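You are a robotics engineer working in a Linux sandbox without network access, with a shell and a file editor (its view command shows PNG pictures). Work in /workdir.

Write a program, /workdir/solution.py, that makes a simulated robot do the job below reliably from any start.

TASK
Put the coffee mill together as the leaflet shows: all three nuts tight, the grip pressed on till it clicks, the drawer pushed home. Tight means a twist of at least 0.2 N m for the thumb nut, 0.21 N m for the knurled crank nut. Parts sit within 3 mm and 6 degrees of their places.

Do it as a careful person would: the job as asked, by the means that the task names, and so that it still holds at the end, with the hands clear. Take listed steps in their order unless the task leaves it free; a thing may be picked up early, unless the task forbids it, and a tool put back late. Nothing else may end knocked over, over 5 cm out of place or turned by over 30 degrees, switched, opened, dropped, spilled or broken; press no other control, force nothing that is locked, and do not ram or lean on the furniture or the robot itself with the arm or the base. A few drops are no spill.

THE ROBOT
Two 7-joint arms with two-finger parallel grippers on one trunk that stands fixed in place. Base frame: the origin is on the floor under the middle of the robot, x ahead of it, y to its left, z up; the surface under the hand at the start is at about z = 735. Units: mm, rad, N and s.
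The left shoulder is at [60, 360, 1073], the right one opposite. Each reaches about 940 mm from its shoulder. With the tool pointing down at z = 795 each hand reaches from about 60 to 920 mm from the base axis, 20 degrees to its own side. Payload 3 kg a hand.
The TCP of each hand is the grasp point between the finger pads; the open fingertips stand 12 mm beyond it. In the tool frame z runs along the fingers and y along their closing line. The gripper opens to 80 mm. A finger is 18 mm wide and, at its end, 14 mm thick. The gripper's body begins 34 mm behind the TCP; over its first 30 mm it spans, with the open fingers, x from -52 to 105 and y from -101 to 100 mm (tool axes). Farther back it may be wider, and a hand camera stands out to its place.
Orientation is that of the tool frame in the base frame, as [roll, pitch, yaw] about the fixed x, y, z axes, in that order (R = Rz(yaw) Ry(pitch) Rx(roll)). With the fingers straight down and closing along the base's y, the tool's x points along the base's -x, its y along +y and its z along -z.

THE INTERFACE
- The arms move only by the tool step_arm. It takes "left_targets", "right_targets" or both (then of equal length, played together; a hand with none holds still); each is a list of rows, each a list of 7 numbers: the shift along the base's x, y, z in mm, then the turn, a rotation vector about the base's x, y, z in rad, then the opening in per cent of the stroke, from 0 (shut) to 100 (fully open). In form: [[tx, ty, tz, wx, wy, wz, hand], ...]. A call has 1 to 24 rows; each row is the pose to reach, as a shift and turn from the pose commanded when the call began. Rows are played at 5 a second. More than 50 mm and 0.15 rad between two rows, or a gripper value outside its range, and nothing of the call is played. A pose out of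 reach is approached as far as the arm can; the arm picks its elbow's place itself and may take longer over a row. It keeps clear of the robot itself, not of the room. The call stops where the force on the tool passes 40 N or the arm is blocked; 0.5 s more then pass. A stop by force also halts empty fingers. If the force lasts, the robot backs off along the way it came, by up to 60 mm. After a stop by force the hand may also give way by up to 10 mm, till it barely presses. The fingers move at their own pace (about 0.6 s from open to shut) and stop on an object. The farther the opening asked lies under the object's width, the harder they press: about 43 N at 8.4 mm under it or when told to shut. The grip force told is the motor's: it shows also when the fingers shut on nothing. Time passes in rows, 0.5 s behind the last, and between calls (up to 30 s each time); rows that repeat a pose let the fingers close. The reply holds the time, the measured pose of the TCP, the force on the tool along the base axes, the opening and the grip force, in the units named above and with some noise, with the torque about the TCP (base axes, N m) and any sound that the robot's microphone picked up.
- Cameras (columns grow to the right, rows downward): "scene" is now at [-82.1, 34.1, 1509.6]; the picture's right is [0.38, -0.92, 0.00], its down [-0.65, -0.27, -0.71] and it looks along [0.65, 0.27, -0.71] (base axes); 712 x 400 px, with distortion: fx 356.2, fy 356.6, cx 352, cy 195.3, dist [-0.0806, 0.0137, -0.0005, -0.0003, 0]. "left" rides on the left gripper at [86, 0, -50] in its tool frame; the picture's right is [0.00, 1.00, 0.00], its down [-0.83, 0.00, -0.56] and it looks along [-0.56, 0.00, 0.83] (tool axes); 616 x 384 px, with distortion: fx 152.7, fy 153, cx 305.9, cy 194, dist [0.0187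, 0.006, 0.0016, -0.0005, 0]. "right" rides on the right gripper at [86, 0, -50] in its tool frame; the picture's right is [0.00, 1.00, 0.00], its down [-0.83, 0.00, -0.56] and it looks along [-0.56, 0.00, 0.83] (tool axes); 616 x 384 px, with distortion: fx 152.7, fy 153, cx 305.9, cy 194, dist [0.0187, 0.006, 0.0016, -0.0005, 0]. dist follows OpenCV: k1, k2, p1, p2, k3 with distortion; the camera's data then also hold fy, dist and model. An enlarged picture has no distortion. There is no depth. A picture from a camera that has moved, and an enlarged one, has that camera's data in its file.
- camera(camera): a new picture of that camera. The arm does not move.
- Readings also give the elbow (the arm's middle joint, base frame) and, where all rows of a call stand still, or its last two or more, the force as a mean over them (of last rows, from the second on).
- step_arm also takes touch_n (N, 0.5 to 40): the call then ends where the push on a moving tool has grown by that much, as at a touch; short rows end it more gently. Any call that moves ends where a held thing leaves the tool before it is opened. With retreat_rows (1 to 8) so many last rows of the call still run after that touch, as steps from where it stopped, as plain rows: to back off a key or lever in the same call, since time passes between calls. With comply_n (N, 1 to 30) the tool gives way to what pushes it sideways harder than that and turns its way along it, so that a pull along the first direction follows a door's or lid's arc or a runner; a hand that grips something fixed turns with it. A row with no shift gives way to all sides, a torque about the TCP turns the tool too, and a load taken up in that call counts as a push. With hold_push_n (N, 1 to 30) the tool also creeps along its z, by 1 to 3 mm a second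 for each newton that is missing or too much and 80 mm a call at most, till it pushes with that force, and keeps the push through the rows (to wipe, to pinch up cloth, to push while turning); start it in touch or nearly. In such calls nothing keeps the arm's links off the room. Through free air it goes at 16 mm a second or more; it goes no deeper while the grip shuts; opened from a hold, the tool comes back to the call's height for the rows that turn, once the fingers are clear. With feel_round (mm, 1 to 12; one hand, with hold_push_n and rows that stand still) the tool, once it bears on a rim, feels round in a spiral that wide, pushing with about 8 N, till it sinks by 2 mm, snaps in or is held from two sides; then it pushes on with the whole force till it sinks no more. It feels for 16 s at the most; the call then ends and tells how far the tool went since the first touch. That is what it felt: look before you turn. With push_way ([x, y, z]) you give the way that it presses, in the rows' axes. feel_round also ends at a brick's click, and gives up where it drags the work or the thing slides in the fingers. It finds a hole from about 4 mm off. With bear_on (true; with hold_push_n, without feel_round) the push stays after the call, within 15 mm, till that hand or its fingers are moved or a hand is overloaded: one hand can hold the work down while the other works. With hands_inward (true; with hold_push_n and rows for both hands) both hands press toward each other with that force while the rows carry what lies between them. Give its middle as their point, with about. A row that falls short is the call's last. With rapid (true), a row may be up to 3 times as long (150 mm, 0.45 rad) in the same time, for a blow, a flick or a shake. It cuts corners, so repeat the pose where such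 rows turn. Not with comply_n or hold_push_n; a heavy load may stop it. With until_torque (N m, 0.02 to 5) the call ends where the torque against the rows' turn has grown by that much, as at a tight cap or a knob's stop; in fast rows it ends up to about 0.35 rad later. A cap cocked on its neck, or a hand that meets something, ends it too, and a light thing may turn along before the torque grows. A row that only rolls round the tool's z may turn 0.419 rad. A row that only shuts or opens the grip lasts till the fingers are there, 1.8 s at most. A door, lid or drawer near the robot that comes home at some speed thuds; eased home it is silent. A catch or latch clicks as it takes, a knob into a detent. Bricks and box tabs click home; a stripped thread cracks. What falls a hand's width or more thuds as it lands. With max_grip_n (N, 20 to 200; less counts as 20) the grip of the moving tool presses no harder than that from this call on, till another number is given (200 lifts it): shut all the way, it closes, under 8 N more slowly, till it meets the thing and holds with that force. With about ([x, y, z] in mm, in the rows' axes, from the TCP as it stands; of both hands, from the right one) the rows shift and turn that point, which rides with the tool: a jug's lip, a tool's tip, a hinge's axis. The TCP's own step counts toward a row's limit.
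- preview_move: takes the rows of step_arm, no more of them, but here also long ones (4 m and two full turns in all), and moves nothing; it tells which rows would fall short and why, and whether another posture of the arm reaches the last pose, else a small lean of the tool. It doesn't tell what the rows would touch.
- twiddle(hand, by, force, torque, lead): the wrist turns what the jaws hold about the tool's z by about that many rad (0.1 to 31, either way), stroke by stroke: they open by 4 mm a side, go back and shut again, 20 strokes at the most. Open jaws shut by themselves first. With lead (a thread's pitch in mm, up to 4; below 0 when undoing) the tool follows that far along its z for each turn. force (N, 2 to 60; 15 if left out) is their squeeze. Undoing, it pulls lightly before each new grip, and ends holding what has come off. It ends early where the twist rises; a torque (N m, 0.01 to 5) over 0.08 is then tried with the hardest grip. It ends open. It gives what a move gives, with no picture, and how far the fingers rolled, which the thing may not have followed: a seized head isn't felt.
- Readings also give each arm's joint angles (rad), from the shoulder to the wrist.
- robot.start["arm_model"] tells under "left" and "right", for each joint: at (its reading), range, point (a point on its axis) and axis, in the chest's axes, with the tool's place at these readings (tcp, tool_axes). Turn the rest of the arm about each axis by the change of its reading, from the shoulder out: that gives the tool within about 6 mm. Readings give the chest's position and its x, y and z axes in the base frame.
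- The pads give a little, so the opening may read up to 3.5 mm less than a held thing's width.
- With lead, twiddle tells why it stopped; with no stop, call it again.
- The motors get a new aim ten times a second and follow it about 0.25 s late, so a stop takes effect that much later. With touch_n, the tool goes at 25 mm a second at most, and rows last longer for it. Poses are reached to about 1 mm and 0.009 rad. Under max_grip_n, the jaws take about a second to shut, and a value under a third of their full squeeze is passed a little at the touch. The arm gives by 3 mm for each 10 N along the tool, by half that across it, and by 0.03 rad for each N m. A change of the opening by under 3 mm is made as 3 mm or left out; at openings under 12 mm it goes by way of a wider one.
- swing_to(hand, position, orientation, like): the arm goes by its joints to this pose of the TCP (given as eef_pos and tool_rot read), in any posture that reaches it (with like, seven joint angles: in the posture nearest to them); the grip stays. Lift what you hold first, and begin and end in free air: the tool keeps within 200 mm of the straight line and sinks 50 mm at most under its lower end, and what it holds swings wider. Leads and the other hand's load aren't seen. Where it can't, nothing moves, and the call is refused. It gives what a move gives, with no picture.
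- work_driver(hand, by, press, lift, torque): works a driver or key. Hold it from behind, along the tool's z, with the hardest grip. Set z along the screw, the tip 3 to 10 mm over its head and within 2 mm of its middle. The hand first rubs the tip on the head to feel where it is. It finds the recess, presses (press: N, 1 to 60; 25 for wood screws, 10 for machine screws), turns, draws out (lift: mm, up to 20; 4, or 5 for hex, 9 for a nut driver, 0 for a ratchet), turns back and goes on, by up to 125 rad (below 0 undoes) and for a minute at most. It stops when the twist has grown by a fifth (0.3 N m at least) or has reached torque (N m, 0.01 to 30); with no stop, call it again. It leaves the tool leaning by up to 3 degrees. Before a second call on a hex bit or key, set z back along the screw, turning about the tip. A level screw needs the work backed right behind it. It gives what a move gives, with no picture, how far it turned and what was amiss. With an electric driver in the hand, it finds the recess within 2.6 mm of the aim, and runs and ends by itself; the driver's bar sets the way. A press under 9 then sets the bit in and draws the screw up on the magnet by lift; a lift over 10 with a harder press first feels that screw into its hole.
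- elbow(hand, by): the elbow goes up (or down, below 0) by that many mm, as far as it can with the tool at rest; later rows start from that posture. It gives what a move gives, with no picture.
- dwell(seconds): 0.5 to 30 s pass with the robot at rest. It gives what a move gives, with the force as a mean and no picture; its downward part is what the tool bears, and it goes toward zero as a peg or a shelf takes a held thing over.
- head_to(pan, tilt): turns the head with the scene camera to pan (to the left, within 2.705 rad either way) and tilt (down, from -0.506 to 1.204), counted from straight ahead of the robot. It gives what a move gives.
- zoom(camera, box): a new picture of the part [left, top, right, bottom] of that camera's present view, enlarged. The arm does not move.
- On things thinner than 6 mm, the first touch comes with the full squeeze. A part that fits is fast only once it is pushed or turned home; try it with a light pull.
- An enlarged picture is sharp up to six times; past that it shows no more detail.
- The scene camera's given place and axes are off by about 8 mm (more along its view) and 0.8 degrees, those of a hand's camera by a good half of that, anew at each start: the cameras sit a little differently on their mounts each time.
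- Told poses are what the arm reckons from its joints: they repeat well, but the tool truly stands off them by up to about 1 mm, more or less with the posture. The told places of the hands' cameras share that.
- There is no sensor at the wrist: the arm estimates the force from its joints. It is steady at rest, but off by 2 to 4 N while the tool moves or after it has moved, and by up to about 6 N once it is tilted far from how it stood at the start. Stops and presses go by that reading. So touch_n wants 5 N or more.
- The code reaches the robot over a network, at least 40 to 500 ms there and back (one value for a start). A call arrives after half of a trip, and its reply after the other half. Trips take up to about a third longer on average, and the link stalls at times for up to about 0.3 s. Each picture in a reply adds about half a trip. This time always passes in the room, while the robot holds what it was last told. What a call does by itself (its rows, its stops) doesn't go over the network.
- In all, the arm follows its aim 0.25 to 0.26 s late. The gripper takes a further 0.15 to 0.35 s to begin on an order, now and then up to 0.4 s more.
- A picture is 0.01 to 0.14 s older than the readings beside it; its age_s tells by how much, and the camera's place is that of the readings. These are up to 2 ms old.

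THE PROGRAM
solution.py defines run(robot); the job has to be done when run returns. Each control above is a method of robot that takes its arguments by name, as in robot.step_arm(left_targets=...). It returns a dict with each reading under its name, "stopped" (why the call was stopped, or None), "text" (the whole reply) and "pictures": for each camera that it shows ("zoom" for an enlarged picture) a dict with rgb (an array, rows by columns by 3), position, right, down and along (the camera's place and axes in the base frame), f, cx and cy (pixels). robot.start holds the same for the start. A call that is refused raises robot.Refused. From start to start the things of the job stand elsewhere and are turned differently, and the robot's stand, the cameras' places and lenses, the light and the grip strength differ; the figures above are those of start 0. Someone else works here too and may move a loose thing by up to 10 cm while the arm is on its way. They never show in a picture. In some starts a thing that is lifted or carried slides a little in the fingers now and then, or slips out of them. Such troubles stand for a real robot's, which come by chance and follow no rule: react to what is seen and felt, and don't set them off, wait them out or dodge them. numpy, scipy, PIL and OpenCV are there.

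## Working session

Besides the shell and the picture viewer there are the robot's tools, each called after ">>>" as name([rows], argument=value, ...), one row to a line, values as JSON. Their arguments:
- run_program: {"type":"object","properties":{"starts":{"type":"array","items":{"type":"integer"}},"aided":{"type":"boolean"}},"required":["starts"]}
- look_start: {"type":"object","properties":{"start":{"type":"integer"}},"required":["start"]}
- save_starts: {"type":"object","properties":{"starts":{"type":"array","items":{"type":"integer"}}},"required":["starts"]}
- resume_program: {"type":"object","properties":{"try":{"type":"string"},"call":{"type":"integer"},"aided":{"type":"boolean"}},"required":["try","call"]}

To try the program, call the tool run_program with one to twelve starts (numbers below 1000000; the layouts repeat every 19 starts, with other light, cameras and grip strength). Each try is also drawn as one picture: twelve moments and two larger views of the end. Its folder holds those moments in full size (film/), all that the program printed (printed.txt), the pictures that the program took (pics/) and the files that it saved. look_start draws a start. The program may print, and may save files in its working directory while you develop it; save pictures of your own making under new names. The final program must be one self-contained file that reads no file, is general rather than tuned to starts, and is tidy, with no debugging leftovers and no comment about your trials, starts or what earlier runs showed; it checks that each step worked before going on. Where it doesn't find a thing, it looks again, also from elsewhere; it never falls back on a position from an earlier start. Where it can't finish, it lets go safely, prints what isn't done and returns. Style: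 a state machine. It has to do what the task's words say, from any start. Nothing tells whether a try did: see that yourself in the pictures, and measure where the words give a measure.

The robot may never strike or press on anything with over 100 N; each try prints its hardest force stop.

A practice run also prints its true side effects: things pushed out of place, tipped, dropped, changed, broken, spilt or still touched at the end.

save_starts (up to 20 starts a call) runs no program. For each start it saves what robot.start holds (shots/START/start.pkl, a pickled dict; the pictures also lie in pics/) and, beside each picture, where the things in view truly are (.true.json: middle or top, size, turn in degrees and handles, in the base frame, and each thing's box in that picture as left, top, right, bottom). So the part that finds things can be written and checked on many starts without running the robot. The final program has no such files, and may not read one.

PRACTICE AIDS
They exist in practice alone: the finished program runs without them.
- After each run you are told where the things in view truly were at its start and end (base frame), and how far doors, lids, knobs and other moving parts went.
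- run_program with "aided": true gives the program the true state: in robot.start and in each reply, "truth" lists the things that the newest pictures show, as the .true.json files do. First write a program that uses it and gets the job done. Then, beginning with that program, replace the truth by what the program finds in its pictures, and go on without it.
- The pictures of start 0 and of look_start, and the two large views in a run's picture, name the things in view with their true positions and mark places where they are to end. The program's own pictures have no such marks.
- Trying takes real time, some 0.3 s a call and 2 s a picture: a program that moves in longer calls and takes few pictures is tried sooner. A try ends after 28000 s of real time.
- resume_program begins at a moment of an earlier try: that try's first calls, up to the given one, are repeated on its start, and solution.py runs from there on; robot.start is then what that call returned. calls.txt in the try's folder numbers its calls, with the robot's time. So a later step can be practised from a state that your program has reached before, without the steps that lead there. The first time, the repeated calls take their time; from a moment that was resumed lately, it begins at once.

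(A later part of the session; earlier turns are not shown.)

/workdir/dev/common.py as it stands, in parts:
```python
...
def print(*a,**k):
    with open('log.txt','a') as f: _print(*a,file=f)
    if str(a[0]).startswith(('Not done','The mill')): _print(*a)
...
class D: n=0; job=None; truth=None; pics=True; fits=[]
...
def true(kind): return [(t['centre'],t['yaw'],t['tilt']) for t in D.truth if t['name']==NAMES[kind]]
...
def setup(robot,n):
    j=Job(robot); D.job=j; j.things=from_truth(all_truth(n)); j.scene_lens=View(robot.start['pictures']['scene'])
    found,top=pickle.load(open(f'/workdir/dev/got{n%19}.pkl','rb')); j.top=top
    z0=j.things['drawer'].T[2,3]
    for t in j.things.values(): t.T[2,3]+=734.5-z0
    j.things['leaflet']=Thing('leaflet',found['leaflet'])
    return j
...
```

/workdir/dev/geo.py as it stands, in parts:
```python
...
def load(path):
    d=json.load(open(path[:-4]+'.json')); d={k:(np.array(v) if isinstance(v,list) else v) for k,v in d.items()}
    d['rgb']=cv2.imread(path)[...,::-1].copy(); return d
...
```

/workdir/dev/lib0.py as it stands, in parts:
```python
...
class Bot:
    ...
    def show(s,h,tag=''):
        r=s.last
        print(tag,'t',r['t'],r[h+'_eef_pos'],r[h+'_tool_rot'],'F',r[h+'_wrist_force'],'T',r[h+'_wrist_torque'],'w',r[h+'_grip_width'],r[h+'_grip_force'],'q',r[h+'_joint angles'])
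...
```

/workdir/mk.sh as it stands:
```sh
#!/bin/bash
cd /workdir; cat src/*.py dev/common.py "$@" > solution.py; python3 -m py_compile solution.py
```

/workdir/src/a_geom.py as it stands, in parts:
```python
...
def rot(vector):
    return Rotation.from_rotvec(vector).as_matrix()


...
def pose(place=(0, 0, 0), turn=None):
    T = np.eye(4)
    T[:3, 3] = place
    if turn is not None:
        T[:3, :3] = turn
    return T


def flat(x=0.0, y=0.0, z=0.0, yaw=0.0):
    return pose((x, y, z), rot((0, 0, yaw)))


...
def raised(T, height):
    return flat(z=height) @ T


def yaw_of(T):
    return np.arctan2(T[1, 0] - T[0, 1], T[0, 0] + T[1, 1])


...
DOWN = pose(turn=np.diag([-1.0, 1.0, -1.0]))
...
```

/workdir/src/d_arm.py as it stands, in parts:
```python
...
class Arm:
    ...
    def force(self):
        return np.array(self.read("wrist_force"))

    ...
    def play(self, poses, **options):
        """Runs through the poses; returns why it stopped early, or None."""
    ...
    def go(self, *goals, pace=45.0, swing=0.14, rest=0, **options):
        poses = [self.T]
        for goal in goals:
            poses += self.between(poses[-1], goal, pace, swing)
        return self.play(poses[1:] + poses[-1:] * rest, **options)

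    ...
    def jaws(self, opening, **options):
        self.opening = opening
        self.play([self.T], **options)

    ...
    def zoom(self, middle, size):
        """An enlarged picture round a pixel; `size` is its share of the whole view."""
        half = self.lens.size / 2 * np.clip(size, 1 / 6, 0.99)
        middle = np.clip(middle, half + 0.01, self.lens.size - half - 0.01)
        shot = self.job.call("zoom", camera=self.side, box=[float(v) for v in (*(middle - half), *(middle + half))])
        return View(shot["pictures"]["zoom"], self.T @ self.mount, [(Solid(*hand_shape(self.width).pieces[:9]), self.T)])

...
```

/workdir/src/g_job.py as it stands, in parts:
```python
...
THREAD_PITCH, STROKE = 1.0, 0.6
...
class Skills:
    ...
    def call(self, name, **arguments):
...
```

```bash
cd /workdir; sed -n 508,521p runs/063_start69/calls.txt | tr '\n' ';'; cat > dev/e_jam0.py <<'EOF'
D.pics=False
def bench(robot,n,total):
    global j,arm,helper,HT,S,mid,truth,plain,cross,twist,wide,attempt,undo
    st=pickle.load(open(f'/workdir/shots/{n}/start.pkl','rb')); robot.start.update(st)
    j=setup(robot,n); j.call('dwell',seconds=.5)
    for a in j.arms: a.opening=a.width
    arm,helper=sorted(j.arms,key=lambda a:-a.width); HT=helper.T
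    middle=flat(*arm.T[:3,3],yaw_of(arm.T@DOWN))@DOWN; wide=41
    rad=(helper.T-middle)[:2,3]; tan=np.array([rad[1],-rad[0]])/np.linalg.norm(rad)
    def twist(): return helper.force[:2]@tan*.085
    S=dict(total=total,last=None,c0=None)
    def truth():
        j.call('zoom',camera=arm.side,box=[200.,100.,420.,330.])
        y={k:(true(k) or [((0,0,0),0,0)])[0] for k in('case','spindle','knurled','crank')}; now=y['knurled'][1]-y['spindle'][1]
        if S['last'] is not None: S['total']+=(S['last']-now+180)%360-180
        else: S['c0']=np.array(y['case'][0][:2])
        S['last']=now; S['shift']=np.array(y['case'][0][:2])-S['c0']
        S['info']=f"play {(y['crank'][1]-y['spindle'][1]+45)%90-45:.0f} crank {y['crank'][1]:.0f} tilts {y['spindle'][2]},{y['crank'][2]},{y['knurled'][2]} shift {S['shift']}"
        return S['total']
    def mid(): return flat(*S['shift'])@middle
    def plain(a,b):
        arm.go(mid()@flat(yaw=a),swing=.14); arm.jaws(0); arm.go(arm.T@flat(yaw=b-a),swing=.14); arm.jaws(wide)
    def cross(way):
        helper.go(flat(*S['shift'])@HT@flat(z=-32),pace=16); plain(-.37*way,.37*way); helper.go(flat(*S['shift'])@HT,pace=12)
    def undo():
        cross(1)
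        for _ in range(7):
            if truth()>2140: plain(.6,-.6)
        cross(-1); truth(); print('undone',S['total'],S['info'])
    def attempt(strat):
        arm.go(raised(mid(),8),mid()@flat(yaw=-STROKE+.3*(strat=='back')),swing=.14); arm.jaws(0)
        if strat=='back': arm.go(arm.T@flat(yaw=-.3),swing=.12)
        if strat=='up': arm.go(raised(arm.T,3))
        if strat=='down': arm.go(raised(arm.T,-3))
        idle=twist(); H=[];W=[arm.width]
        for k in range(6):
            if strat=='rock':
                T=arm.T; arm.play([T@flat(yaw=.05*i)@pose(turn=rot(.035*np.array(v))) for i,v in enumerate([(1,0,0),(0,1,0),(-1,0,0),(0,-1,0)],1)]+[T@flat(z=.03,yaw=.2)])
            else: arm.go(arm.T@flat(z=.03,yaw=0.2),swing=.12)
            if k==0 and strat in('hup','hdown'): helper.go(raised(helper.T,3 if strat=='hup' else -3))
            H.append(twist()-idle); W.append(arm.width)
            if W[-1]>min(W)+.45 or W[-1]<27.5: break
        F=arm.force; arm.jaws(wide)
        if strat in('hup','hdown'): helper.go(flat(*S['shift'])@HT)
        now=truth(); print(strat,'total',now,'H',np.array(H),f'idle {idle:.2f} W',np.array(W),'F',F,S['info'])
        return now
    show(arm); show(helper); truth(); print(S['info'])
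EOF
cat > dev/e_jam.py <<'EOF'
def run(robot):
    bench(robot,69,2161); t0=time.time()
    order=['back','up','hup','rock','down','hdown']; k=0
    for cycle in range(8):
        still=0
        for s in range(9):
            before=S['total']; now=attempt('plain')
            if now>2200: print('== NO JAM'); break
            still=still+1 if now>2150 and now-before<4 else 0
            if still>=1: break
        for _ in range(6):
            if S['total']>2200: break
            strat=order[k%6]; k+=1
            for _ in range(2):
                if attempt(strat)>2200: print('== PASSED by',strat); break
        if k>=16 or time.time()-t0>600: break
        undo()
    arm.go(mid()); arm.go(raised(arm.T,40),pace=12)
EOF
./mk.sh dev/e_jam0.py dev/e_jam.py
```

```text
508 1099.0 s step_arm;509 1100.2 s step_arm;510 1100.3 s zoom;511 1101.2 s zoom;512 1103.5 s step_arm;513 1105.3 s step_arm;514 1106.6 s step_arm;515 1107.7 s step_arm;516 1109.0 s step_arm;517 1110.3 s step_arm;518 1111.6 s step_arm;519 1112.7 s step_arm;520 1112.9 s zoom;521 1113.8 s zoom;
```

>>> resume_program(try="063_start69", call=512, aided=true)

```text
start 69: the program ran to its end; ended at 1388 s after 233 calls; force stops 0; side effects: cmill crank is still touched; picture: runs/067_start69/film.png
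truly, at the start (base frame, mm): coffee mill case middle [642.0, 372.0, 808.0], turned -39.0 degrees; ring burr middle [466.0, 427.0, 748.0], turned 26.0 degrees; burr spindle middle [565.0, 532.0, 804.0], turned -90.0 degrees; brass mill hopper middle [683.0, 698.0, 757.0], turned 73.0 degrees; bearing bridge middle [493.0, 704.0, 740.0], turned 134.0 degrees; mill crank middle [503.0, 116.0, 748.0], turned 149.0 degrees; wooden mill drawer middle [721.0, 132.0, 754.0], turned 106.0 degrees; thumb nut middle [500.0, 9.0, 742.0], turned 15.0 degrees; thumb nut middle [483.0, -81.0, 742.0], turned 148.0 degrees; knurled crank nut middle [565.0, 207.0, 745.0], turned -123.0 degrees; crank grip middle [593.0, 86.0, 752.0], turned -61.0 degrees; spindle block middle [565.0, 532.0, 742.0], turned -90.0 degrees; table up button middle [395.0, -60.0, 692.0], slid to -0.0 (shut 0.0, open 2.0); table down button middle [395.0, -103.0, 692.0], slid to -0.0 (shut 0.0, open 2.0)
truly, at the end (base frame, mm): coffee mill case middle [643.0, 372.0, 808.0], turned -39.0 degrees; ring burr middle [643.0, 373.0, 814.0], turned -39.0 degrees; burr spindle middle [642.0, 372.0, 852.0], turned 137.0 degrees; brass mill hopper middle [643.0, 373.0, 837.0], turned 1.0 degrees; bearing bridge middle [642.0, 373.0, 866.0], turned 140.0 degrees; mill crank middle [625.0, 336.0, 904.0], turned -116.0 degrees; wooden mill drawer middle [721.0, 132.0, 754.0], turned 106.0 degrees; thumb nut middle [596.0, 410.0, 878.0], turned 85.0 degrees; thumb nut middle [689.0, 334.0, 878.0], turned 157.0 degrees; knurled crank nut middle [642.0, 371.0, 913.0], turned 179.0 degrees; crank grip middle [593.0, 86.0, 752.0], turned -61.0 degrees; spindle block middle [565.0, 532.0, 742.0], turned -90.0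 degrees; sit-stand table top middle [746.0, 345.0, 688.0], slid to -0.0 (shut 0.0, open 400.0); coffee mill leaflet middle [903.0, 535.0, 868.0], turned -97.0 degrees
truly, parts that move: table up button slides from 0 (shut) to 2 (open) mm: -0 at the start, -0 to -0 on the way, -0 at the end; table down button slides from 0 (shut) to 2 (open) mm: -0 at the start, -0 to -0 on the way, -0 at the end; sit-stand table top slides from 0 (shut) to 400 (open) mm: -0 at the start, -0 to -0 on the way, -0 at the end
```

```bash
cd /workdir; cut -c1-200 runs/067_start69/log.txt
```

```text
[1]  t 1104.7 [643.3 371.9 918.9] yaw -128.38 tilt [-0.26  0.29] F [-0.4 -2.  -1. ] M [0.14, 0.12, 0.16] w 41.0 0.0
[1]  t 1104.7 [585.6 300.6 912.7] yaw 51.61 tilt [ -0.15 -52.37] F [-1.7 -2.6 13.6] M [-0.02, -0.15, -0.06] w 0.0 30.3
play -1 crank -117 tilts 1,1,1 shift [0. 0.]
plain total 2163.0 H [0.32] idle -0.04 W [28.1 28.9] F [-1.3 -2.2  0.1] play -1 crank -117 tilts 1,1,1 shift [0. 0.]
back total 2162.0 H [0.52] idle -0.17 W [28.4 28.9] F [-2.6 -1.8  0.5] play 0 crank -117 tilts 1,1,1 shift [0. 0.]
back total 2162.0 H [0.41] idle -0.14 W [28.4 28.9] F [ 1.8 -1.4 -1.8] play 0 crank -117 tilts 1,1,1 shift [0. 0.]
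up total 2163.0 H [0.43] idle -0.03 W [28.1 28.6] F [ 1.5 -2.6 -8.5] play -1 crank -118 tilts 1,1,1 shift [0. 0.]
up total 2163.0 H [0.38] idle 0.04 W [28.1 28.9] F [ 1.3 -1.8 -5.1] play -1 crank -118 tilts 1,1,1 shift [0. 0.]
hup total 2162.0 H [0.26] idle 0.05 W [28.1 28.9] F [-1.2 -0.2  0.1] play 0 crank -117 tilts 1,1,1 shift [0. 0.]
hup total 2163.0 H [0.41] idle 0.02 W [28.1 28.6] F [ 0.1 -0.2 -1.3] play -1 crank -117 tilts 1,1,1 shift [0. 0.]
rock total 2163.0 H [0.33] idle -0.03 W [28.1 28.6] F [ 2.  -1.4  1. ] play 0 crank -117 tilts 1,1,1 shift [0. 0.]
rock total 2163.0 H [0.39] idle -0.07 W [28.1 28.6] F [ 1.  -1.  -0.5] play 1 crank -117 tilts 1,1,1 shift [0. 0.]
down total 2163.0 H [0.49] idle -0.15 W [28.1 28.6] F [ 0.  -3.9  4.1] play 2 crank -117 tilts 1,1,1 shift [0. 0.]
down total 2163.0 H [0.49] idle -0.03 W [28.1 28.6] F [ 0.  -0.5  3. ] play 2 crank -117 tilts 1,1,1 shift [0. 0.]
hdown total 2163.0 H [0.47 0.35] idle -0.05 W [28.4 28.6 29.2] F [ 1.  -2.  -0.6] play 2 crank -117 tilts 1,1,1 shift [0. 0.]
hdown total 2162.0 H [0.41] idle 0.00 W [28.1 28.6] F [ 3.4 -3.   0.6] play 3 crank -116 tilts 1,1,1 shift [0. 0.]
undone 2110.0 play -8 crank -98 tilts 1,1,1 shift [0. 0.]
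plain total 2151.0 H [0.01 0.01 0.02 0.05 0.06 0.05] idle 0.03 W [28.6 28.6 28.6 28.6 28.6 28.6 28.6] F [-1.4 -2.8 -0.7] play 2 crank -116 tilts 1,1,1 shift [0. 0.]
plain total 2163.0 H [0.11 0.39 0.04 0.26 0.51 0.71] idle 0.04 W [28.9 28.9 29.2 28.4 28.1 28.1 28.9] F [ 3.8 -4.2 -1.8] play 17 crank -116 tilts 1,1,1 shift [0. 0.]
plain total 2163.0 H [0.01 0.44 0.33] idle 0.07 W [28.9 28.1 28.1 28.9] F [ 3.8 -3.6  1.9] play 17 crank -117 tilts 1,1,1 shift [0. 0.]
back total 2163.0 H [0.01 0.56 0.44] idle -0.04 W [28.1 28.1 28.1 28.9] F [ 4.3 -2.5 -1.1] play 17 crank -117 tilts 1,1,1 shift [0. 0.]
back total 2163.0 H [0.09 0.5  0.36] idle 0.02 W [28.1 28.1 28.1 28.9] F [ 6.3 -3.2 -0.6] play 16 crank -117 tilts 1,1,1 shift [0. 0.]
up total 2163.0 H [0.08 0.5  0.31] idle -0.01 W [28.9 28.1 28.1 29.2] F [ 7.1 -4.  -6.1] play 17 crank -117 tilts 1,1,1 shift [0. 0.]
up total 2163.0 H [0.04 0.58 0.43] idle -0.01 W [28.9 28.1 28.1 28.9] F [ 5.1 -1.8 -6.4] play 17 crank -117 tilts 1,1,1 shift [0. 0.]
hup total 2163.0 H [0.02 0.48 0.29] idle 0.06 W [28.9 28.1 28.1 28.9] F [ 6.5 -3.5 -0.1] play 15 crank -116 tilts 1,1,1 shift [0. 0.]
hup total 2163.0 H [0.22 0.56 0.48] idle -0.06 W [28.9 28.1 28.1 29.2] F [ 5.9 -4.   0.3] play 17 crank -116 tilts 1,1,1 shift [0. 0.]
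rock total 2163.0 H [0.07 0.58 0.43] idle -0.06 W [28.9 28.1 28.1 28.9] F [ 5.3 -1.7 -0.4] play 16 crank -117 tilts 1,1,1 shift [0. 0.]
rock total 2163.0 H [0.07 0.52 0.31] idle -0.02 W [28.9 28.1 28.4 28.9] F [ 5.4 -1.1 -0.6] play 17 crank -116 tilts 1,1,1 shift [0. 0.]
down total 2162.0 H [0.13 0.55 0.44] idle -0.05 W [28.9 28.1 28.1 29.2] F [ 3.9 -2.1  1.5] play 18 crank -116 tilts 1,1,1 shift [0. 0.]
down total 2162.0 H [0.19 0.56 0.5 ] idle -0.01 W [28.9 28.1 28.1 28.9] F [ 4.3 -3.8  4.5] play 18 crank -116 tilts 1,1,1 shift [0. 0.]
hdown total 2162.0 H [0.   0.51 0.4 ] idle 0.04 W [29.2 28.1 28.4 29.2] F [ 5.4 -3.4 -0.4] play 17 crank -117 tilts 1,1,1 shift [0. 0.]
hdown total 2162.0 H [0.03 0.49 0.41] idle -0.01 W [28.9 28.1 28.4 29.2] F [ 8.4 -3.6 -1.2] play 17 crank -117 tilts 1,1,1 shift [1. 0.]
```

```bash
cd /workdir; grep -ho "heard: [a-z ,]*" runs/*/log.txt | sort | uniq -c; cat dev/t_rec.py dev/e_ratchet.py; ls runs/053*/rec.pkl
```

```text
     29 heard: snap
    115 heard: thud
      6 heard: thud, thud
      1 heard: thud, thud, thud
      1 heard: thud, thud, thud, thud
import pickle,sys,numpy as np,cv2
from scipy.spatial.transform import Rotation
runs=sys.argv[1:]
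W,H=1500,270
im=np.full((H*len(runs),W,3),255,np.uint8)
for i,d in enumerate(runs):
    R=pickle.load(open(d+'/rec.pkl','rb'))
    cut=[k for k,r in enumerate(R) if r['tag']=='truth' and r['s']==-3]
    R=R[:cut[1]] if len(cut)>1 else R
    S=[r for r in R if r['tag']=='step']
    M=np.array([r['M'][2] for r in S]); w=np.array([r['w'] for r in S])
    rad=S[0]['hT'][:2,3]-S[0]['T'][:2,3]; L=np.linalg.norm(rad); tan=np.array([rad[1],-rad[0]])/L
    hf=np.array([np.array(r['hF'][:2])@tan for r in S])*0.085; hf-=np.median(hf[:60])
    hp=np.array([(r['hT'][:2,3]-S[0]['hT'][:2,3])@tan for r in S])
    dr=np.array([np.linalg.norm(r['T'][:2,3]-S[0]['T'][:2,3]) for r in S])
    Fz=np.array([r['F'][2] for r in S]); Fxy=np.array([np.linalg.norm(r['F'][:2]) for r in S])
    print(d,'grip',S[20]['gf'],'dry',M[:12].mean().round(3),M[:12].std().round(3),'run',M[12:180].mean().round(3),M[12:180].std().round(3),M[12:180].max(),'helper sd',hf[12:180].std().round(3),'max',hf[12:180].max().round(2),'Fz',Fz[12:180].mean().round(1),Fz[12:180].std().round(1),'Fxy',Fxy[12:180].mean().round(1),'drift',dr[12:180].max().round(1))
    for tag in('back','grip','open'):
        v=np.array([r['M'][2] for r in R if r['tag']==tag and 0<=r['s']<28]); print('    ',tag,v.mean().round(3),v.std().round(3))
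    y0=H*i+H-80
    for v in(0,.2,.4,.6): cv2.line(im,(0,int(y0-v*280)),(W,int(y0-v*280)),(210,210,210))
    for ser,col in((M,(0,0,255)),(hf,(255,0,0)),(np.clip((w-29)/5,-.25,.6),(0,160,0)),(np.clip(dr/10,0,.6),(0,0,0))):
        cv2.polylines(im,[np.c_[np.arange(len(S))*5,y0-ser*280].astype(np.int32)],False,col,1,cv2.LINE_AA)
    last=None
    for r in R:
        if r['tag']=='truth' and r['s']>=24:
            now=r['y']['knurled'][0]-r['y']['crank'][0]
            if last is not None: cv2.putText(im,str(int((last-now+180)%360-180)),((r['s']+2)*30+4,H*i+H-5),0,0.4,(0,0,0))
            last=now
    cv2.putText(im,d[-7:]+' red Mz, blue helper torque, green width, black drift',(5,H*i+15),0,0.5,(0,0,0))
cv2.imwrite('/tmp/rec.png',im)
REC=[]
def ratchet(j,arm):
    helper=j.other(arm); middle,wide=arm.T,arm.opening
    def rec(tag,s,k):
        REC.append(dict(tag=tag,s=s,k=k,n=D.n,t=j.reading['t'],M=arm.read('wrist_torque'),F=arm.force,w=arm.width,gf=arm.read('grip_force'),T=arm.T,q=arm.read('joint angles'),
                        hF=helper.force,hM=helper.read('wrist_torque'),hT=helper.T))
    def truth(s):
        j.call('zoom',camera=arm.side,box=[200.,100.,420.,330.])
        y={k:[t[1] for t in true(k)] for k in('case','spindle','crank','knurled')}
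        REC.append(dict(tag='truth',s=s,y=y,z=true('knurled'))); pickle.dump(REC,open('rec.pkl','wb'))
        return (y['knurled'] or [0])[0]-(y['crank'] or [0])[0]
    last,still=truth(-3),0
    for s in range(-2,56):
        arm.go(middle@flat(z=min(max(s,0)*0.18,4.5),yaw=-STROKE)); rec('back',s,0)
        arm.jaws(0 if s>=0 else wide-4); rec('grip',s,0)
        for k in range(6):
            stop=arm.go(arm.T@flat(z=0.04,yaw=0.2),swing=0.12); rec('step',s,k)
        arm.jaws(wide); rec('open',s,0)
        if s>=24 or s%6==0:
            now=truth(s); turned=(last-now+180)%360-180; last=now
            print('stroke',s,'turned',turned,[r['M'][2] for r in REC if r['tag']=='step' and r['s']==s])
            still+=s>25 and turned<30
            if still>=6: break
    arm.go(middle@flat(z=4.5)); pickle.dump(REC,open('rec.pkl','wb'))
    return True
Job.ratchet=ratchet
def on_align(j):
    j.free_crank(j.other(j.plan.arm)); return State.FINISH
Job.on_align=on_align
D.pics=False
runs/053_start33/rec.pkl
runs/053_start34/rec.pkl
runs/053_start36/rec.pkl
runs/053_start46/rec.pkl
```

```bash
cd /workdir && ls runs/067_start69/film; python3 - <<'EOF'
import glob,json,numpy as np
from PIL import Image,ImageDraw
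ims=[]
for s,c in ((69,600),(65,500),(66,500),(71,620),(60,560),(61,600),(67,700),(70,640)):
    fs=sorted(glob.glob(f'/workdir/runs/063_start{s}/pics/*zoom.png'),key=lambda f:int(f.split('/')[-1].split('_')[0]))
    k=next(i for i,f in enumerate(fs) if int(f.split('/')[-1].split('_')[0])>c and int(fs[i+1].split('/')[-1].split('_')[0])==int(f.split('/')[-1].split('_')[0])+1)
    im=Image.open(fs[k+1]).convert('RGB').resize((480,300)); ImageDraw.Draw(im).text((5,5),fs[k+1][-28:],fill='red'); ims.append(im)
M=Image.new('RGB',(1920,600))
for i,im in enumerate(ims): M.paste(im,(480*(i%4),300*(i//4)))
M.save('/tmp/m.png')
EOF
```

```text
00_0s.png
01_57s.png
02_88s.png
03_114s.png
04_152s.png
05_190s.png
06_316s.png
07_528s.png
08_718s.png
09_886s.png
10_1149s.png
11_1388s.png
```

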